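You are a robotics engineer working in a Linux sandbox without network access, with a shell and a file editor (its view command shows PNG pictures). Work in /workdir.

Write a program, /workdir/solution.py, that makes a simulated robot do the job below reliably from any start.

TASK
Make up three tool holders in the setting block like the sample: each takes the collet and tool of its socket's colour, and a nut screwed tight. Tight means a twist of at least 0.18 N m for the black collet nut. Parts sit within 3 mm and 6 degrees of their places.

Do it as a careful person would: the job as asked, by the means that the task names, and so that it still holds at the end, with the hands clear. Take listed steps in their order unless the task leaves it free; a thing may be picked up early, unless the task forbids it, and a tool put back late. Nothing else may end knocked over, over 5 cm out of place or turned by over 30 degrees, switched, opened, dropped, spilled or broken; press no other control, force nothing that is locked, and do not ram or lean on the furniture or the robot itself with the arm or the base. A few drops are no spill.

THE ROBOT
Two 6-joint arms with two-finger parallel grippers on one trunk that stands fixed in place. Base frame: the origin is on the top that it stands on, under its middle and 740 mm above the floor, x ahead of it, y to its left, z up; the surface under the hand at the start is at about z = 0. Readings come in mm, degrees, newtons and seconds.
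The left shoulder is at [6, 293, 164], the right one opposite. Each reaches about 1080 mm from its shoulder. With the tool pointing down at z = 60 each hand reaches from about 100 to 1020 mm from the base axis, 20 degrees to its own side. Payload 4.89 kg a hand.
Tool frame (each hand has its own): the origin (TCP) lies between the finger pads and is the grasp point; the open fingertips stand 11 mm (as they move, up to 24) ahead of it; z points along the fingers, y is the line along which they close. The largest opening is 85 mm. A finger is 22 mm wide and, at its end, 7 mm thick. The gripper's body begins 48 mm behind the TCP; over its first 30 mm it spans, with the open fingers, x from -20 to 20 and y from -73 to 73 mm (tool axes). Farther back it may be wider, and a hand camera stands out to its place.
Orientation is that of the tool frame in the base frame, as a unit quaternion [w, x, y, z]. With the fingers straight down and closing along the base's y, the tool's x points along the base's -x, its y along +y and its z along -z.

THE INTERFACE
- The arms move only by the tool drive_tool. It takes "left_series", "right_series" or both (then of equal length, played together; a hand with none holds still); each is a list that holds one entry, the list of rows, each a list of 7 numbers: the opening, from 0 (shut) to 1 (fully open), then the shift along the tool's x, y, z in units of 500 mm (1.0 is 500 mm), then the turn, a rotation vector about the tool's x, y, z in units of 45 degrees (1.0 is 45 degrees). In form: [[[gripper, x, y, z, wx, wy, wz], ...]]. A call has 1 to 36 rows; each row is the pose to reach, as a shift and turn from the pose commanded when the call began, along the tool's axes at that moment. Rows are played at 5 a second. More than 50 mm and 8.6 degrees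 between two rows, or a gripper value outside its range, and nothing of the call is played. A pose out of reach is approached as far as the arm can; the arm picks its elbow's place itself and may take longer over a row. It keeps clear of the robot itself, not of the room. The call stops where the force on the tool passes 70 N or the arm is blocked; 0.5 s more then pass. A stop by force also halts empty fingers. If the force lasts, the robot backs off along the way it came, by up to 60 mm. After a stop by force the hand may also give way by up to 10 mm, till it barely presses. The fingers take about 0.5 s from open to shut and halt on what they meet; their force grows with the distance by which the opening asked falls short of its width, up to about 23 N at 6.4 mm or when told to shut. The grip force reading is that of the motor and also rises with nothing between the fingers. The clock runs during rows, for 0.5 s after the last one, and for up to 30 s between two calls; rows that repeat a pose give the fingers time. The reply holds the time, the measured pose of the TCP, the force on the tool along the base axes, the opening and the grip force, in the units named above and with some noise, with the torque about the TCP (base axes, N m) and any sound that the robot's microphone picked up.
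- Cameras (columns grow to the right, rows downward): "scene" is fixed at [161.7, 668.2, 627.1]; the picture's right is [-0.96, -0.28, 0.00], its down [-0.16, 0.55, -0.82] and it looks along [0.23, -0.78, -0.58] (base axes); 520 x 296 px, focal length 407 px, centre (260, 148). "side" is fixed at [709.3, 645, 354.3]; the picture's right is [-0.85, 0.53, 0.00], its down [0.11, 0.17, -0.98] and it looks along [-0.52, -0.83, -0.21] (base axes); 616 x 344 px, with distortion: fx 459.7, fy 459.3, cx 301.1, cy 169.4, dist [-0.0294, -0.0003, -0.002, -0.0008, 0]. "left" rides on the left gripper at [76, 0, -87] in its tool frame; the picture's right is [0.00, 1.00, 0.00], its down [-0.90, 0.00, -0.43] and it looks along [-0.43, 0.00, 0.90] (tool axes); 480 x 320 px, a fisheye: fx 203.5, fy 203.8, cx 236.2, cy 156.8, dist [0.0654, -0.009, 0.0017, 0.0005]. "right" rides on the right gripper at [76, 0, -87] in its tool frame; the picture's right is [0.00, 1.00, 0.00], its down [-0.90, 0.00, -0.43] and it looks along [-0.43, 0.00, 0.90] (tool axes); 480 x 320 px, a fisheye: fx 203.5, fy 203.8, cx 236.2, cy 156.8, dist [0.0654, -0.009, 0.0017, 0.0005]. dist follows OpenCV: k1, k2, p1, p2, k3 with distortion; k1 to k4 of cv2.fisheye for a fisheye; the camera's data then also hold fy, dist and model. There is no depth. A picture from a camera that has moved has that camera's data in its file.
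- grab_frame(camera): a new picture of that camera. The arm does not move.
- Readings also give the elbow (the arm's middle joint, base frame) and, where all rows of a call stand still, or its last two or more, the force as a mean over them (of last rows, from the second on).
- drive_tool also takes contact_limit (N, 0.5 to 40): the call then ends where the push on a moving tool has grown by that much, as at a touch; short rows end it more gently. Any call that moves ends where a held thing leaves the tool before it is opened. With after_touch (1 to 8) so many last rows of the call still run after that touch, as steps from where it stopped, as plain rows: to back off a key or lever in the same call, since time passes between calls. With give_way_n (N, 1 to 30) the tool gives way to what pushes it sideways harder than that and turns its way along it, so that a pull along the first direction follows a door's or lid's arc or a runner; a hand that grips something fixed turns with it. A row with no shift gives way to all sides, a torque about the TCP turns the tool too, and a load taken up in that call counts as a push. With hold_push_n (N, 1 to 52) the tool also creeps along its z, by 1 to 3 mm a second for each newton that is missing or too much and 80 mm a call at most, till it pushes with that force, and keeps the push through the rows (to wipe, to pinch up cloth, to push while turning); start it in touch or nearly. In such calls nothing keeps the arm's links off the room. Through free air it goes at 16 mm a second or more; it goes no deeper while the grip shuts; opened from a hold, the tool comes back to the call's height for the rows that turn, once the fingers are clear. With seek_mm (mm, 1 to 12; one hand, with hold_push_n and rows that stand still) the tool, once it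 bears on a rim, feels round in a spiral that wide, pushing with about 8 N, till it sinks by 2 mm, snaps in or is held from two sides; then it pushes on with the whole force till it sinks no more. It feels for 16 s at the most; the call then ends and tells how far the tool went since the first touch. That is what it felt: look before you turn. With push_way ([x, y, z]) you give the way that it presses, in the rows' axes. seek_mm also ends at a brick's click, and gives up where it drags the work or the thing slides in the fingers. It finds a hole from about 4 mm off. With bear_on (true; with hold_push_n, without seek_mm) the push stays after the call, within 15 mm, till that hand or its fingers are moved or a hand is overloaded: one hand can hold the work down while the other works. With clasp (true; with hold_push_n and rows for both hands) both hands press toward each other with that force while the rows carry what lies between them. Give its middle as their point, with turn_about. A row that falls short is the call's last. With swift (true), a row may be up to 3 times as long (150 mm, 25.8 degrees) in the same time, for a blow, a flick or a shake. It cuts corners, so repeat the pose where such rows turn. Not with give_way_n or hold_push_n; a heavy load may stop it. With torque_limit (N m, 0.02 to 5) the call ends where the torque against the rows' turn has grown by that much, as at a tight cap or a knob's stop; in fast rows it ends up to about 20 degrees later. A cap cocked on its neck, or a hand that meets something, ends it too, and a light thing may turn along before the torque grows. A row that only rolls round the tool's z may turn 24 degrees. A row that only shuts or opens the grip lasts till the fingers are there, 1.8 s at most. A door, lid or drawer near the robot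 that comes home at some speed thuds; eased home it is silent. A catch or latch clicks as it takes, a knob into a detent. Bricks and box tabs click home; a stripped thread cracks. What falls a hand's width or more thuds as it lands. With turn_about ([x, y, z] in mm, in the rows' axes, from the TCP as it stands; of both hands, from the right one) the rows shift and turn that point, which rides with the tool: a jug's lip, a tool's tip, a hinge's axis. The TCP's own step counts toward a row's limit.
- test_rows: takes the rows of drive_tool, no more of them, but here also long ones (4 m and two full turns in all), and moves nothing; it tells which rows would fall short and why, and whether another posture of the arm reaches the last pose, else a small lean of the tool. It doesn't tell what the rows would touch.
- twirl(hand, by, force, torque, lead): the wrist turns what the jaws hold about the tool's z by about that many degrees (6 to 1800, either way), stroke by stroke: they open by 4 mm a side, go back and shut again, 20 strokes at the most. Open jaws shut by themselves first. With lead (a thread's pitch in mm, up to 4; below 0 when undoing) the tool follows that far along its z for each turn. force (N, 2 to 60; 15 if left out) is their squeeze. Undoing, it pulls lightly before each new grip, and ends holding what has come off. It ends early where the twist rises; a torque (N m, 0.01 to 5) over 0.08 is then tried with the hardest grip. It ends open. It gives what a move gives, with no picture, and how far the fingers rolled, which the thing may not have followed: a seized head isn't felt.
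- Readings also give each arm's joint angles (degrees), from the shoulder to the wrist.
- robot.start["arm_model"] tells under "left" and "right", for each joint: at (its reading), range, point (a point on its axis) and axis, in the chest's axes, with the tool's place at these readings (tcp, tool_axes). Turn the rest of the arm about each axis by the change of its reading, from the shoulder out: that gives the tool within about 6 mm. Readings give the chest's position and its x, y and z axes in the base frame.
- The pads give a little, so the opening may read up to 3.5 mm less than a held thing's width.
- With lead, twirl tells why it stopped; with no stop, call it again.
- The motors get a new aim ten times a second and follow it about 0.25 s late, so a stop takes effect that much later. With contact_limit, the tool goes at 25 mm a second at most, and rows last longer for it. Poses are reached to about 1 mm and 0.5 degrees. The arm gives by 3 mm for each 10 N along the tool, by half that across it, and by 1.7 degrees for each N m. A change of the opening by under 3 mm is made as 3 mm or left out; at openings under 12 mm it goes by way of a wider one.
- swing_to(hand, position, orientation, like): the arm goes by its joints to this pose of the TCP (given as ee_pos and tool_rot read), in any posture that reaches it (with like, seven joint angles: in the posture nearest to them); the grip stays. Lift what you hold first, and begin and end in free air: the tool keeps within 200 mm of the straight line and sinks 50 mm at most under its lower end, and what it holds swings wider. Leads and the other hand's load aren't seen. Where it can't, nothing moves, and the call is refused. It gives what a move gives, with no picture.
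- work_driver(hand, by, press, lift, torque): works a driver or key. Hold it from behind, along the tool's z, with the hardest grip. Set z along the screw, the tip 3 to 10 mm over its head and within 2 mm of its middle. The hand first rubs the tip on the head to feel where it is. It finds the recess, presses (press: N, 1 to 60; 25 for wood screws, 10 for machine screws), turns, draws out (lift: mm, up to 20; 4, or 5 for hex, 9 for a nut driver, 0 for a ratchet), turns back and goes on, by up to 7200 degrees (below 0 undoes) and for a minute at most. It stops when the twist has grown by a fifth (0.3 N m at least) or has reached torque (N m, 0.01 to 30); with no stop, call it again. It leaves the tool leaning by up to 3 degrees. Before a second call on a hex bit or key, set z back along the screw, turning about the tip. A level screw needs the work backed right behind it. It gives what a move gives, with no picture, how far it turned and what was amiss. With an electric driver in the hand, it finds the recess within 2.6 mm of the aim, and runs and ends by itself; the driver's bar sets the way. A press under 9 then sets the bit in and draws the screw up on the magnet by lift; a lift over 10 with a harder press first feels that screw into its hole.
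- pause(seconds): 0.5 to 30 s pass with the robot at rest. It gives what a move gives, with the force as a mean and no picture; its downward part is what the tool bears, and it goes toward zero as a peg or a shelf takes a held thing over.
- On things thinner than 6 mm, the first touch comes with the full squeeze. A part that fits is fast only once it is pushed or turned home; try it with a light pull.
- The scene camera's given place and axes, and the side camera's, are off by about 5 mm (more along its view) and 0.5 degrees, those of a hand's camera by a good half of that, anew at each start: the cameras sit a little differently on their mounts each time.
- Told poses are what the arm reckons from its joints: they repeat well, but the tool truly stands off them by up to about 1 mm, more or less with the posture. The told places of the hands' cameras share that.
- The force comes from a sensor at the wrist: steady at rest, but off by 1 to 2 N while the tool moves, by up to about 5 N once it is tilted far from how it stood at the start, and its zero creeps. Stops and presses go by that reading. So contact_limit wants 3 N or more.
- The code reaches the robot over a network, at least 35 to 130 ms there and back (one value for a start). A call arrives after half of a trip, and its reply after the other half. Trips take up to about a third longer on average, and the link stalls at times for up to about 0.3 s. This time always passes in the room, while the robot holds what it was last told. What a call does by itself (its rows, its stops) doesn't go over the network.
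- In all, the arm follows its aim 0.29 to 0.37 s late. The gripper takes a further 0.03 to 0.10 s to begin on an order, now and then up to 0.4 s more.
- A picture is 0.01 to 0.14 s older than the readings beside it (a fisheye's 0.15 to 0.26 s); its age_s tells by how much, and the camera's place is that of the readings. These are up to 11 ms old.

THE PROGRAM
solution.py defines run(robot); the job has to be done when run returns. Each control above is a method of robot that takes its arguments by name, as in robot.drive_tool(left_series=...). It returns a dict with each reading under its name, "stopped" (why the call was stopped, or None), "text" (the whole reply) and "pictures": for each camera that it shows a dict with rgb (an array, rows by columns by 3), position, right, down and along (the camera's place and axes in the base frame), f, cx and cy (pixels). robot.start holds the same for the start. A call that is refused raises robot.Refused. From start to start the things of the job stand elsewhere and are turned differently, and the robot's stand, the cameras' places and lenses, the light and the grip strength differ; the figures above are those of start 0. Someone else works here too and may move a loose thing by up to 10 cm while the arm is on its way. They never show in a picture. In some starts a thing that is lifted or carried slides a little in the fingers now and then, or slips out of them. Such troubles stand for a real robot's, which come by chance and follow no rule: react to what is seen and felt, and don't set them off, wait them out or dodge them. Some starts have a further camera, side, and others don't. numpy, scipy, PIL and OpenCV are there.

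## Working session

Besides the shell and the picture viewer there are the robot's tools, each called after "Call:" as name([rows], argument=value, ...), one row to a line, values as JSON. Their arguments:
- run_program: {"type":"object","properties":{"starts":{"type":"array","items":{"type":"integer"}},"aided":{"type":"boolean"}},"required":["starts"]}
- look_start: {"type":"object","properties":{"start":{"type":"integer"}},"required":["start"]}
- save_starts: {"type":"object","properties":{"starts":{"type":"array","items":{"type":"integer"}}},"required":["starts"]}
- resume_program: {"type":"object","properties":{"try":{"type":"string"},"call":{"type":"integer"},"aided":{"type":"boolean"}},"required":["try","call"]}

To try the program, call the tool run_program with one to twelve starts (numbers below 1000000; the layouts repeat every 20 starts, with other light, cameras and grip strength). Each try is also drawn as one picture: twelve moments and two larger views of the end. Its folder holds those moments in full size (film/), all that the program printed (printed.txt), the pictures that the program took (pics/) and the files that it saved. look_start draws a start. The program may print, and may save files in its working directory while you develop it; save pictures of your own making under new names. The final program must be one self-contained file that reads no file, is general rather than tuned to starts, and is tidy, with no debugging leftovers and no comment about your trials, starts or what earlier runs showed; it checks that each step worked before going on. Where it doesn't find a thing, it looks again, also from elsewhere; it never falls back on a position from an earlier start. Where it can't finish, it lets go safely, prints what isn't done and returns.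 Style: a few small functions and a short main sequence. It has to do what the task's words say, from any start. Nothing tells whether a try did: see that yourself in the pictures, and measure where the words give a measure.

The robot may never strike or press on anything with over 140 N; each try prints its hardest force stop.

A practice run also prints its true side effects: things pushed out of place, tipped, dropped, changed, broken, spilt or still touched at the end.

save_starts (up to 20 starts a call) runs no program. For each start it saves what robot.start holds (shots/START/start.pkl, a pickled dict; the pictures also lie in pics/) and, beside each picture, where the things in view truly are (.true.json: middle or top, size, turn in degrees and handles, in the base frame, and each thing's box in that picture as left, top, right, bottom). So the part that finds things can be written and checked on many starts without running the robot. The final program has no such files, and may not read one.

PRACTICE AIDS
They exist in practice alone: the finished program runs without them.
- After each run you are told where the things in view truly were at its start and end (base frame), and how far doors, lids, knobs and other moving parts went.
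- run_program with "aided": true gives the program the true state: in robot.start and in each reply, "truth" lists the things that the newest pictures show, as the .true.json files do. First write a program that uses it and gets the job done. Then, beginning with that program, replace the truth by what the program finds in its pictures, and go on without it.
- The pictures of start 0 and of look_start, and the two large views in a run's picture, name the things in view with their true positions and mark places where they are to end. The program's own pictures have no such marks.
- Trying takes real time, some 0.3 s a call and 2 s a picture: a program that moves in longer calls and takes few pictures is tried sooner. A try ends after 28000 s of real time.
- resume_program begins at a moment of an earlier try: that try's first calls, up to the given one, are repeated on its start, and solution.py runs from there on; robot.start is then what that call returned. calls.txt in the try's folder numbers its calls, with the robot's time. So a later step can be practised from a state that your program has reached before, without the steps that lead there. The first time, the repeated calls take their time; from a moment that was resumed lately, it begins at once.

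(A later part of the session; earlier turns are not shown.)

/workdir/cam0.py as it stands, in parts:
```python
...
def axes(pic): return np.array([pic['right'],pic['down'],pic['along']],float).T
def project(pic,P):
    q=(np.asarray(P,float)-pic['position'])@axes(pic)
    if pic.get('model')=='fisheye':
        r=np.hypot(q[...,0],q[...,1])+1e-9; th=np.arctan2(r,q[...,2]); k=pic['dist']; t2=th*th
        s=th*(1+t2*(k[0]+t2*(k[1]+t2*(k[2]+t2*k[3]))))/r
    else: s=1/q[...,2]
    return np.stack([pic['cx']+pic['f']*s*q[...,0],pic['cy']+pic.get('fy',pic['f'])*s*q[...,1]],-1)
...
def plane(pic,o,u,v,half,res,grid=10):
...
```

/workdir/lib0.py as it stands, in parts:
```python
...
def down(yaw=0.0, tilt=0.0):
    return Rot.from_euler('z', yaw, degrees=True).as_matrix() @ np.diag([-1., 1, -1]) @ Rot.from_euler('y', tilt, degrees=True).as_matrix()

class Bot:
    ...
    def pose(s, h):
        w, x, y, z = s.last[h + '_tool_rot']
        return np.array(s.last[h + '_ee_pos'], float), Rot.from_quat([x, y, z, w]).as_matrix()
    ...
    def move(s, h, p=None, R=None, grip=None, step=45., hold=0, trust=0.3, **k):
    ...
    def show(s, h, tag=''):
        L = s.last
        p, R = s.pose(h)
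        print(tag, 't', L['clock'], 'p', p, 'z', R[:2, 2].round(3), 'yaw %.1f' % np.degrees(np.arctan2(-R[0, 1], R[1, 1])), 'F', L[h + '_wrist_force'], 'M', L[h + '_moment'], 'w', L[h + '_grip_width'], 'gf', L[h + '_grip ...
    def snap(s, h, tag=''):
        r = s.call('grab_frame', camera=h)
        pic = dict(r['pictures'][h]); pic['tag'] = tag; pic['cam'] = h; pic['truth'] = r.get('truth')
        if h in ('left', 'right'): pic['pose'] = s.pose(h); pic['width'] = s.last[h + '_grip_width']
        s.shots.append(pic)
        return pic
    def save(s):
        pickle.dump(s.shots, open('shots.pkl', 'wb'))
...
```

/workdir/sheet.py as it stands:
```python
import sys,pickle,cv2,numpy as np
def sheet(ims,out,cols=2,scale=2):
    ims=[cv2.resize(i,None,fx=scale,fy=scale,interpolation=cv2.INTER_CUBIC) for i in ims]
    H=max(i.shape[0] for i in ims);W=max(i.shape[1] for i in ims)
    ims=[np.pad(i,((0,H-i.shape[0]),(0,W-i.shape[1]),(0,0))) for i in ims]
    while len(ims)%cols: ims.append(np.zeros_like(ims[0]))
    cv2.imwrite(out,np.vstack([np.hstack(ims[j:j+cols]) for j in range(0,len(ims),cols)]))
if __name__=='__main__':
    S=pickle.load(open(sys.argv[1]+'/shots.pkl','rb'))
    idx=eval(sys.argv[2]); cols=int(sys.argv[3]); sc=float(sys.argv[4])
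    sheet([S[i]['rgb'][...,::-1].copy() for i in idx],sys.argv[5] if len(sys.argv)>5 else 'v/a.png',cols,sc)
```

```bash
cd /workdir; cat > arm0.py <<'E'
import numpy as np
from scipy.spatial.transform import Rotation as Rot
UP=np.array([0,0,1.])
def chain(a,b,r,n): return [(*(np.array(a,float)+(np.array(b,float)-a)*t),r) for t in np.linspace(0,1,n)]
def hand_balls(w):
    tip=24.5-13.5*(w/85)**2.6
    B=[]
    for s in(-1,1):
        for x in(-7,0,7):
            B+=chain((x,s*(w/2+4),tip-4),(x,s*(w/2+4),tip-36),4.5,6)
        for x in (-8,8):
            B+=chain((x,s*(w/2+11),tip-48),(x,s*(46+w*0.18),-66),12,4)
    B+=chain((0,-45,-70),(0,45,-70),22,5)+chain((0,0,-105),(0,0,-225),41,5)
    B+=[(76,0,-90,22),(50,0,-112,12),(-45,0,-100,24)]
    return np.array(B)
def arm_balls(base,side,p,R):
    z=R[:,2]; W=p-242*z; d=W-base; r=np.hypot(d[0],d[1])
    th=np.arctan2(d[1],d[0])-side*np.arcsin(134/r)
    u=np.array([np.cos(th),np.sin(th),0]); n=side*np.array([-u[1],u[0],0])
    a5=np.cross(z,n)*-side; a5/=np.linalg.norm(a5)
    if a5@u<0: print('flip')
    w1=W-100*a5-127*n
    q=w1-base; D=np.hypot(q@u,q[2]); el=np.arctan2(q[2],q@u)+np.arccos((425**2+D*D-392**2)/(2*425*D))
    e=base+425*(np.cos(el)*u+np.sin(el)*UP)
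    B=chain(base-100*UP,base+20*UP,62,3)+chain(base+60*n,base+150*n,62,3)+chain(base+138*n,e+138*n,50,8)+chain(e+30*n,e+150*n,58,3)+chain(e+7*n,w1,40,9)+chain(w1-15*n,w1+120*n,42,4)+chain(W-110*a5,W,42,4)+[(*(W-20*z),42)]
    return np.array(B),e
E
python3 - <<'E'
import pickle
from cam0 import *
from arm0 import *
from sheet import sheet
def proj(p,P):
    if p.get('model')=='radial':
        q=(P-p['position'])@axes(p); x=q[...,:2]/q[...,2:]; r2=(x**2).sum(-1,keepdims=True); x=x*(1+p['dist'][0]*r2)
        return x*[p['f'],p['fy']]+[p['cx'],p['cy']]
    return project(p,P)
ims=[]
mast=np.array(chain((0,0,20),(0,0,40),52,2)+chain((-50,0,100),(60,0,100),25,5)+chain((10,0,110),(-150,0,900),20,16))
for i,c in ((0,'side'),(13,'side'),(20,'scene'),(4,'scene'),(9,'scene'),(12,'side')):
    s=pickle.load(open(f'shots/{i}/start.pkl','rb')); p=s['pictures'][c]
    im=cv2.resize(p['rgb'][...,::-1],None,fx=2,fy=2,interpolation=cv2.INTER_CUBIC)
    balls=[mast]
    for h,side in(('left',-1),('right',1)):
        w,x,y,z=s[h+'_tool_rot']; R=Rot.from_quat([x,y,z,w]).as_matrix(); P=np.array(s[h+'_ee_pos'])
        hb=hand_balls(85); hb[:,:3]=hb[:,:3]@R.T+P
        ab,e=arm_balls(np.array([60,-420.*side,164]),side,P,R); print(e.round(),s[h+'_elbow'])
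        balls+=[hb,ab]
    for b in np.vstack(balls):
        d=(b[:3]-p['position'])@p['along']
        if d>100: cv2.circle(im,tuple((proj(p,b[:3])*2).astype(int)),int(2*b[3]*p['f']/d),(0,255,255),1)
    ims.append(im)
sheet(ims,'v/a.png',2,0.8)
E
```

```text
flip
[357. 293. 440.] [155.8, 371.1, 574.9]
flip
[ 126. -455.  582.] [-46.0, -354.9, 569.9]
flip
[327. 379. 492.] [125.8, 402.9, 584.0]
flip
[ 360. -439.  465.] [158.1, -419.0, 577.9]
flip
[nan nan nan] [224.9, 341.0, 547.9]
flip
[ 112. -539.  569.] [38.9, -353.9, 583.1]
flip
[356. 370. 465.] [154.0, 396.9, 578.1]
flip
[ 221. -442.  557.] [26.0, -407.8, 588.0]
flip
[250. 392. 543.] [48.0, 414.8, 589.0]
flip
[ 367. -388.  456.] [158.8, -403.0, 577.0]
flip
[330. 372. 488.] [124.1, 402.1, 584.1]
flip
[ 343. -428.  481.] [142.9, -415.0, 581.2]/workdir/arm0.py:23: RuntimeWarning: invalid value encountered in arccos
  q=w1-base; D=np.hypot(q@u,q[2]); el=np.arctan2(q[2],q@u)+np.arccos((425**2+D*D-392**2)/(2*425*D))
```

View /workdir/v/a.png

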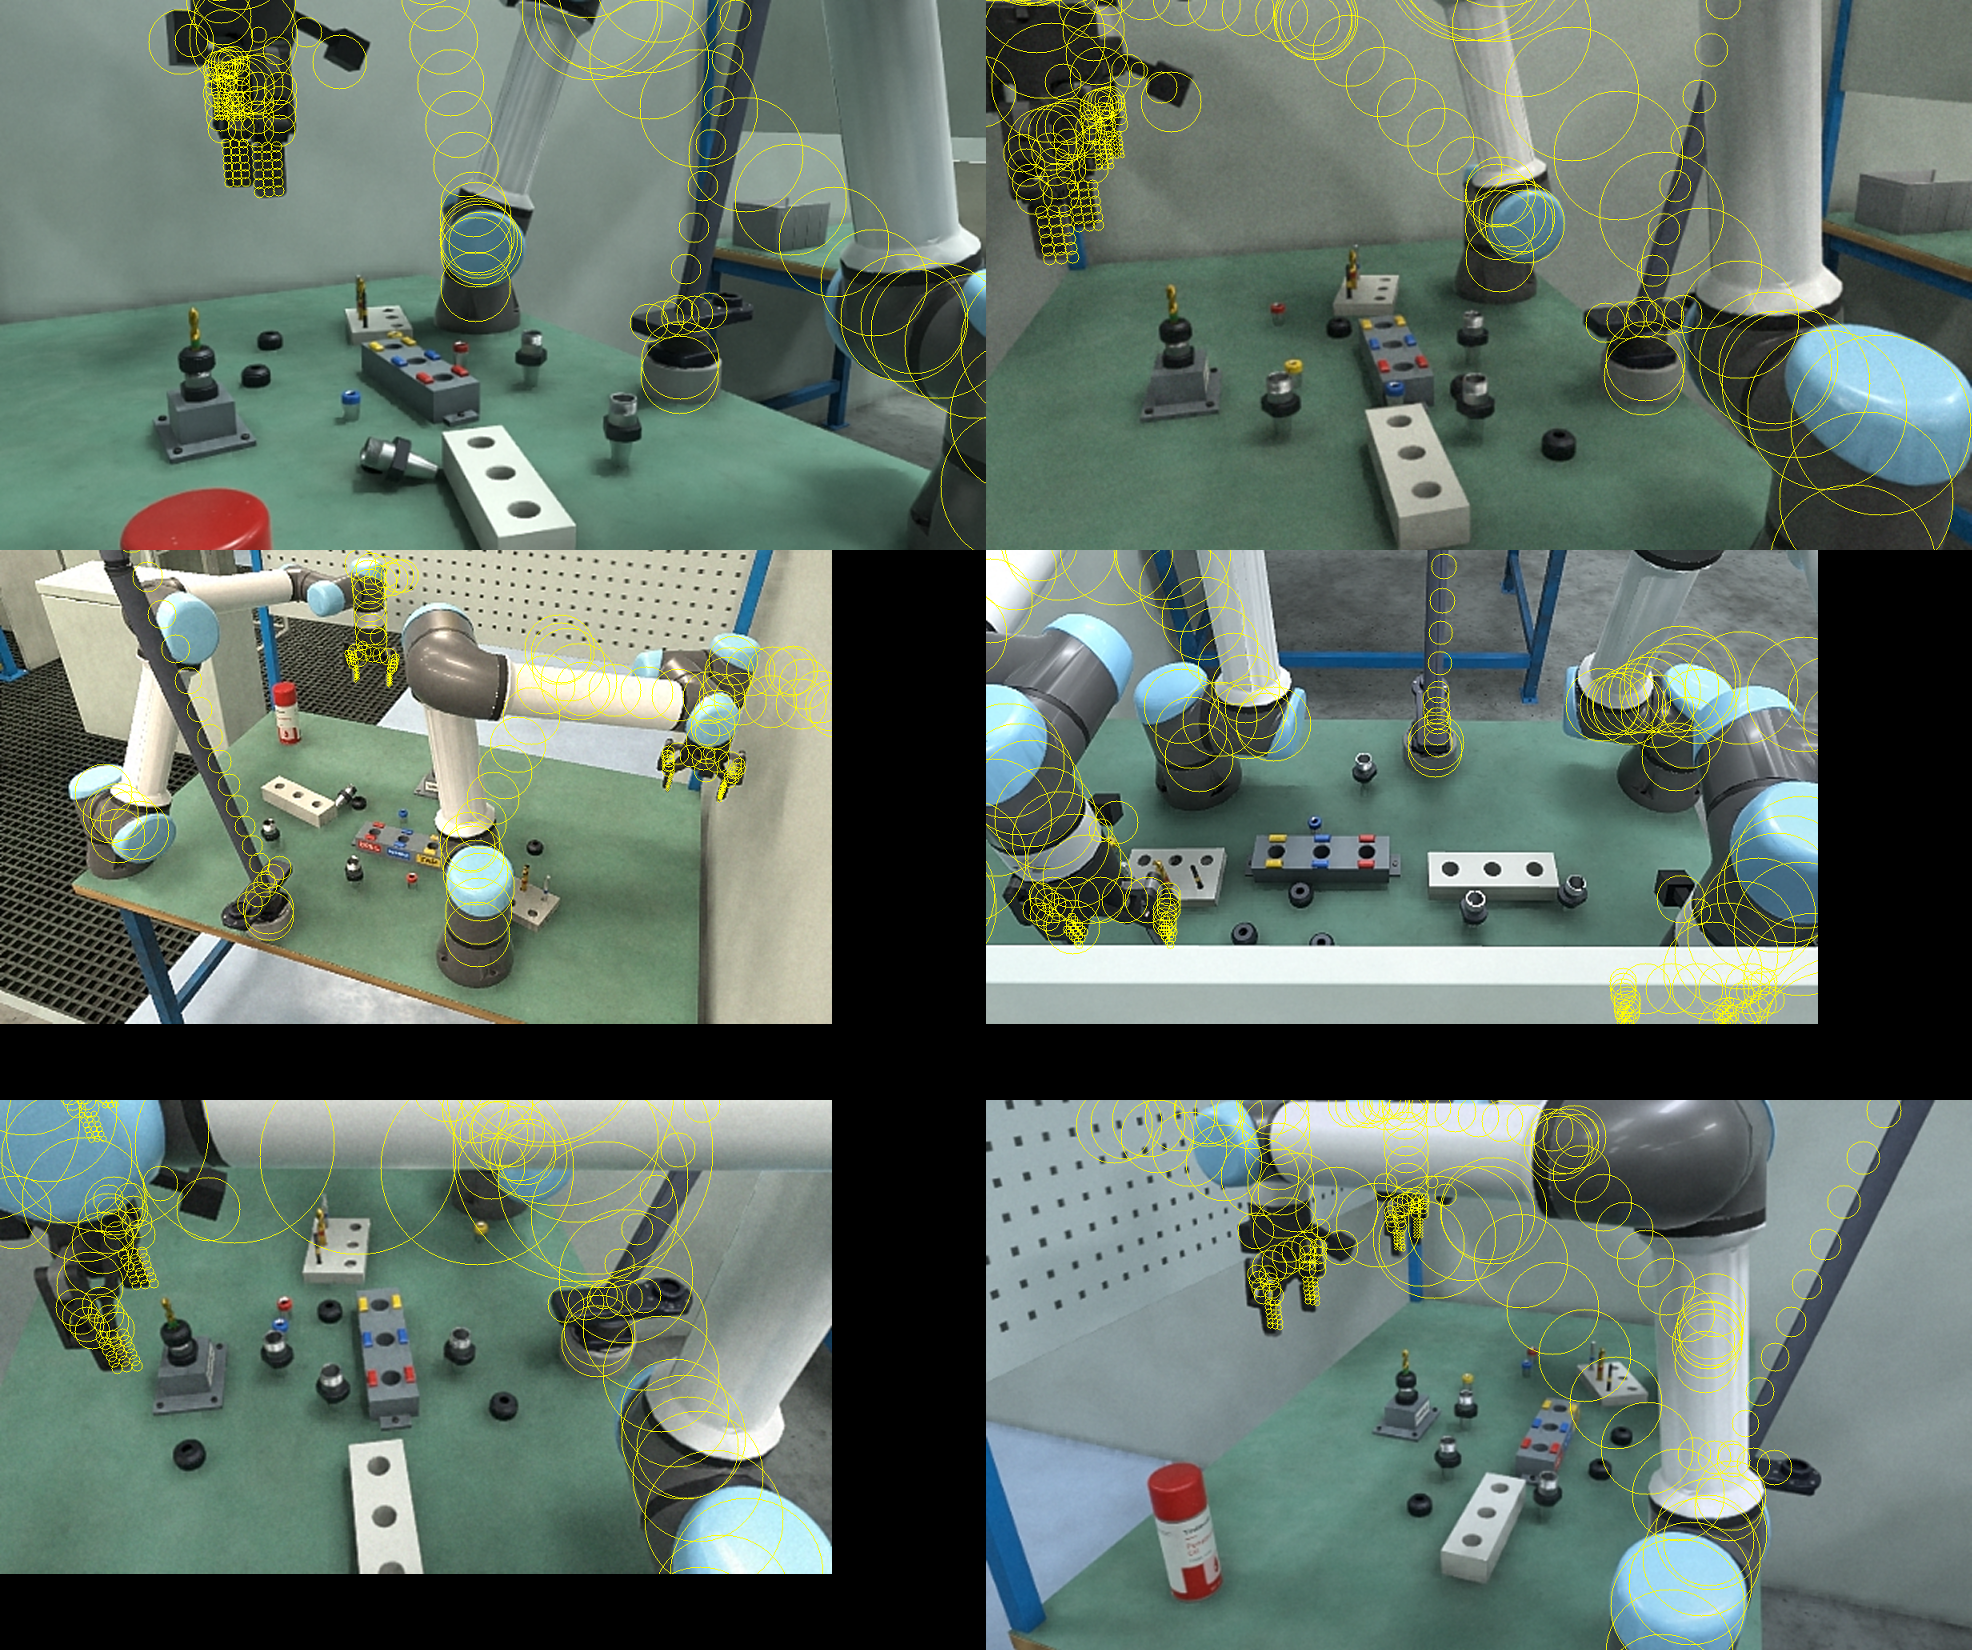

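```bash
cd /workdir; sed -i 's/a5=np.cross(z,n)\*-side/a5=np.cross(z,n)*side/' arm0.py; cat > e7.py <<'E'
def run(robot):
    b = Bot(robot); h = 'right'
    b.move('left', [400, 500, 350], down(0))
    def view(target, yaw, tilt, dist, tag, ang=15):
        R = down(yaw, tilt)
        cam = np.array(target, float) - R @ np.array([-np.sin(np.radians(ang)), 0, np.cos(np.radians(ang))]) * dist
        p = cam - R @ np.array([76, 0, -87.])
        p0, _ = b.pose(h)
        b.move(h, [p0[0], p0[1], max(p0[2], 220)])
        b.move(h, [p[0], p[1], max(p[2], 220)], R)
        b.move(h, p, R, hold=4); b.show(h, tag)
        b.snap(h, tag)
    B = [300, -130, 40]
    for yaw, tilt, d in ((0, 0, 170), (-70, 0, 200), (0, 25, 170), (90, 0, 200), (170, 0, 170), (90, -20, 220), (0, -20, 190)):
        view(B, yaw, tilt, d, 'block')
    view([496, 16, 45], 20, -45, 160, 'holder', 10)
    view([549, -347, 20], 0, -45, 140, 'collet', 10)
    view([553, 103, 12], 20, -45, 140, 'nut', 10)
    view([401, -422, 55], -11, -45, 160, 'tools', 10)
    view([376, -418, 22], 0, 20, 200, 'stand')
    view([330, 140, 40], 0, 20, 200, 'rack')
    view([570, -130, 70], 90, -45, 230, 'sample', 10)
    view([570, -130, 70], 0, 10, 250, 'sample', 10)
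    view([300, -22, 20], -70, -40, 170, 'tab', 10)
    b.save()
E
cat lib0.py e7.py > solution.py
```

```text
(no output)
```

Call:
run_program(starts=[5], aided=true)

```text
start 5: the program ran to its end; ended at 97 s after 65 calls; force stops 0; side effects: none; picture: runs/010_start5/film.png
truly, at the start (base frame, mm): tool holder middle [496.0, 16.0, 37.0], turned -14.0 degrees; red collet middle [384.0, -80.0, 17.0], turned -35.0 degrees; red-banded drill middle [401.0, -422.0, 48.0], turned -101.0 degrees; tool holder middle [219.0, 214.0, 37.0], turned 155.0 degrees; blue collet middle [343.0, -206.0, 17.0], turned -147.0 degrees; blue-banded reamer middle [391.0, -471.0, 45.0], turned -101.0 degrees; tool holder middle [241.0, -142.0, 37.0], turned 19.0 degrees; yellow collet middle [549.0, -347.0, 17.0], turned -163.0 degrees; yellow-banded tap middle [410.0, -373.0, 42.0], turned -101.0 degrees; black collet nut middle [553.0, 103.0, 12.0], turned -6.0 degrees; black collet nut middle [132.0, -265.0, 12.0], turned 69.0 degrees; black collet nut middle [451.0, -107.0, 12.0], turned -159.0 degrees; lid middle [660.0, 370.0, 153.0], turned -90.0 degrees; finished sample chuck middle [570.0, -130.0, 82.0], turned -90.0 degrees; penetrating oil can middle [660.0, 370.0, 81.0], turned -90.0 degrees; holder rack middle [330.0, 140.0, 20.0], turned -90.0 degrees
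truly, at the end (base frame, mm): tool holder middle [496.0, 16.0, 37.0], turned -14.0 degrees; red collet middle [384.0, -80.0, 17.0], turned -35.0 degrees; red-banded drill middle [401.0, -422.0, 48.0], turned -101.0 degrees; tool holder middle [219.0, 214.0, 37.0], turned 155.0 degrees; blue collet middle [343.0, -206.0, 17.0], turned -147.0 degrees; blue-banded reamer middle [391.0, -471.0, 45.0], turned -101.0 degrees; tool holder middle [241.0, -142.0, 37.0], turned 19.0 degrees; yellow collet middle [549.0, -347.0, 17.0], turned -163.0 degrees; yellow-banded tap middle [410.0, -373.0, 42.0], turned -101.0 degrees; black collet nut middle [553.0, 103.0, 12.0], turned -6.0 degrees; black collet nut middle [132.0, -265.0, 12.0], turned 69.0 degrees; black collet nut middle [451.0, -107.0, 12.0], turned -159.0 degrees; holder rack middle [330.0, 140.0, 20.0], turned -90.0 degrees; finished sample chuck middle [570.0, -130.0, 82.0], turned -90.0 degrees; lid middle [660.0, 370.0, 153.0], turned -90.0 degrees; penetrating oil can middle [660.0, 370.0, 81.0], turned -90.0 degrees
block t 7.3 p [ 331.6 -130.3  117.7] z [ 0.002 -0.   ] yaw -0.2 F [0.1, 0.2, 0.1] M [-0.02, 0.0, 0.01] w 85.1 gf 0.0 
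block t 12.9 p [ 308.1 -153.5  146.3] z [-0.     0.003] yaw -69.8 F [0.0, -0.1, 0.1] M [0.02, 0.0, 0.02] w 85.1 gf 0.1 
block t 18.7 p [ 361.5 -129.6   96.6] z [-0.422 -0.   ] yaw 0.1 F [-1.9, -0.1, 0.3] M [0.01, -0.29, -0.04] w 85.1 gf 0.0 
block t 24.9 p [ 299.9 -106.4  145.8] z [ 0.    -0.003] yaw 90.2 F [-0.2, 0.4, 0.0] M [-0.05, -0.03, 0.01] w 85.1 gf 0.1 
block t 30.7 p [ 268.1 -124.7  117.3] z [ 0. -0.] yaw 170.1 F [0.1, -0.4, 0.4] M [0.07, 0.0, 0.0] w 85.1 gf 0.0 
block t 36.6 p [ 299.8 -154.7  165. ] z [0.001 0.341] yaw 90.2 F [-0.8, -0.2, -0.3] M [0.06, -0.1, -0.05] w 85.1 gf 0.0 
block t 42.6 p [ 292.5 -129.8  139.3] z [ 0.341 -0.   ] yaw -0.1 F [1.5, 0.0, -0.3] M [0.01, 0.21, 0.06] w 85.1 gf 0.0 
holder t 47.6 p [481.2  10.5 129.2] z [0.664 0.236] yaw 19.7 F [1.3, -0.2, -0.4] M [0.06, 0.14, 0.18] w 85.1 gf 0.1 
collet t 53.4 p [ 549.5 -346.6   91.9] z [0.706 0.003] yaw 0.1 F [1.5, -0.2, -0.1] M [0.05, 0.18, 0.14] w 85.1 gf 0.0 
nut t 60.5 p [555.3 102.2  84.7] z [0.664 0.239] yaw 19.7 F [1.2, 0.0, -0.1] M [0.04, 0.16, 0.15] w 85.1 gf 0.0 
SHORT [ 4.6 12.  -1.2]
   > 
SHORT [ 4.5 11.2 77.8]
   > 
tools t 67.2 p [ 390.  -407.8  216.8] z [ 0.697 -0.123] yaw -10.1 F [2.4, 0.4, 0.6] M [-0.02, 0.34, 0.03] w 85.1 gf 0.0 
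stand t 72.6 p [ 434.3 -418.5  113.6] z [-0.339 -0.006] yaw 0.1 F [-0.5, -0.5, -0.1] M [0.07, -0.1, -0.05] w 85.1 gf 0.1 
rack t 79.1 p [390.8 139.7 131.8] z [-0.341  0.003] yaw -0.4 F [-1.3, -0.9, -0.4] M [0.12, -0.17, -0.07] w 85.1 gf 0.1 
sample t 85.6 p [ 570.9 -203.7  193.9] z [0.002 0.709] yaw 89.8 F [-0.9, -0.1, -1.8] M [0.22, -0.08, -0.1] w 85.1 gf 0.0 
sample t 91.5 p [ 630.6 -130.2  220.6] z [-0.173  0.002] yaw 0.1 F [-0.2, -1.1, 0.5] M [0.15, -0.06, -0.05] w 85.1 gf 0.0 
tab t 97.3 p [294.6  -6.5 111.7] z [ 0.217 -0.608] yaw -70.0 F [1.5, 0.0, 1.7] M [0.13, 0.22, -0.03] w 85.1 gf 0.0
```

```bash
cd /workdir; cat > fit0.py <<'E'
import numpy as np, cv2
from scipy.spatial.transform import Rotation as Rot
from scipy.optimize import least_squares
from cam0 import *
def corrected(pic,m):
    q=dict(pic); A=axes(pic); q['position']=pic['position']+A@m[:3]; A=A@Rot.from_rotvec(m[3:6],degrees=True).as_matrix()
    q['right'],q['down'],q['along']=A.T; return q
def find_edges(pic,C,P,N,rng):
    uv=project(pic,P); T=np.cross(N,[0,0,1.]); t=project(pic,P+0.1*T)-uv; n=np.stack([t[:,1],-t[:,0]],1); n/=np.linalg.norm(n,axis=1)[:,None]
    n*=np.sign(((project(pic,P+0.1*N)-uv)*n).sum(1))[:,None]
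    s=np.arange(-rng-1,rng+1.01,.25); X=(uv[:,None]+s[None,:,None]*n[:,None]).astype(np.float32)
    v=cv2.remap(C,X[...,0],X[...,1],cv2.INTER_CUBIC); g=v[:,:-6]-v[:,6:]; s=s[3:-3]
    k=g[:,1:-1].argmax(1)+1; i=np.arange(len(k)); a,b,c=g[i,k-1],g[i,k],g[i,k+1]
    off=s[k]+np.clip(.25*.5*(a-c)/(a-2*b+c-1e-9),-.25,.25)
    ok=(uv[:,0]>8)&(uv[:,0]<472)&(uv[:,1]>5)&(uv[:,1]<185)
    return uv+off[:,None]*n,n,b*ok
E
python3 - <<'E'
import pickle
from fit0 import *
from sheet import sheet
S=pickle.load(open('runs/010_start5/shots.pkl','rb'))
a=np.linspace(0,2*np.pi,40,endpoint=False); c=np.stack([np.cos(a),np.sin(a),0*a],1)
def model(x):
    R=Rot.from_euler('z',x[9],degrees=True).as_matrix()
    return np.vstack([c*x[10]+[0,k*x[11],0] for k in(-1,0,1)])@R.T+x[6:9]
x=np.array([0,0,0,0,0,0,300,-130,40,0,13.5,72.])
N=np.vstack([c]*3)
for rng in(6,3,2,2):
    obs=[find_edges(corrected(p,x),-p['rgb'].astype(np.float32).mean(2),model(x),N,rng) for p in S[:7]]
    def res(x): return np.concatenate([((project(corrected(p,x),model(x))-uv)*n).sum(1)*(w>10) for p,(uv,n,w) in zip(S,obs)])
    r=least_squares(res,x,loss='cauchy',f_scale=0.4); x=r.x
    print(x.round(2),np.median(abs(r.fun)))
for p,(uv,n,w) in zip(S,obs):
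    def r1(d): return ((project(corrected(p,x),model(x)+d)-uv)*n).sum(1)*(w>10)
    q=least_squares(r1,np.zeros(3),loss='cauchy',f_scale=.4); print(q.x.round(2),np.median(abs(q.fun)).round(2))
np.save('m5.npy',x)
S=[corrected(p,x) for p in S]
def side(p,o,half,res,grid=5):
    o=np.array(o,float); d=o-p['position']; d[2]=0; d/=np.linalg.norm(d); u=np.array([d[1],-d[0],0])
    return plane(p,o,u,[0,0,-1],half,res,grid)
sheet([side(S[7],[496,16,40],(30,50),.1),side(S[8],[549,-347,20],(30,50),.1),side(S[9],[553,103,10],(30,50),.1)],'v/a.png',3,1)
S0=pickle.load(open('runs/004_start0/shots.pkl','rb'))
sheet([plane(S[11],[376,-418,22],[np.cos(np.radians(79)),np.sin(np.radians(79)),0],[np.cos(np.radians(-11)),np.sin(np.radians(-11)),0],(90,60),.2),plane(S[12],[330,140,40],[0,1,0],[1,0,0],(110,50),.25),plane(S[0],[300,-130,x[8]],[0,1,0],[1,0,0],(130,50),.28),plane(S[10],[401,-422,50],[np.cos(np.radians(79)),np.sin(np.radians(79)),0],[0,0,-1],(70,60),.16),side(S[13],[570,-130,70],(70,90),.24,10),plane(S[15],[300,-10,8],[0,1,0],[1,0,0],(50,40),.12)],'v/b.png',2,1)
E
```

```text
[ 1.6000e-01  1.0800e+00  1.0700e+00 -2.2000e-01  4.4000e-01 -1.2700e+00
  3.0093e+02 -1.2912e+02  4.1570e+01  9.0000e-01  1.3410e+01  7.1860e+01] 0.2503143650709795
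[ 3.8000e-01  1.0800e+00  9.4000e-01 -2.4000e-01  3.3000e-01 -1.0400e+00
  3.0097e+02 -1.2909e+02  4.1590e+01  6.6000e-01  1.3480e+01  7.1900e+01] 0.22868084318654036
[ 3.1000e-01  1.0500e+00  1.1300e+00 -2.4000e-01  3.6000e-01 -1.0700e+00
  3.0097e+02 -1.2909e+02  4.1600e+01  7.0000e-01  1.3470e+01  7.1830e+01] 0.2321518601878563
[ 3.0000e-01  1.0300e+00  1.1300e+00 -2.4000e-01  3.6000e-01 -1.0600e+00
  3.0096e+02 -1.2909e+02  4.1600e+01  6.9000e-01  1.3470e+01  7.1830e+01] 0.2296214218892403
[-0.01  0.06 -0.06] 0.24
[ 0.01 -0.12  0.13] 0.2
[-0.08 -0.01 -0.01] 0.27
[-0.03  0.1   0.  ] 0.14
[0.01 0.   0.13] 0.25
[ 0.13 -0.06 -0.11] 0.16
[-0.06  0.08  0.09] 0.33
```

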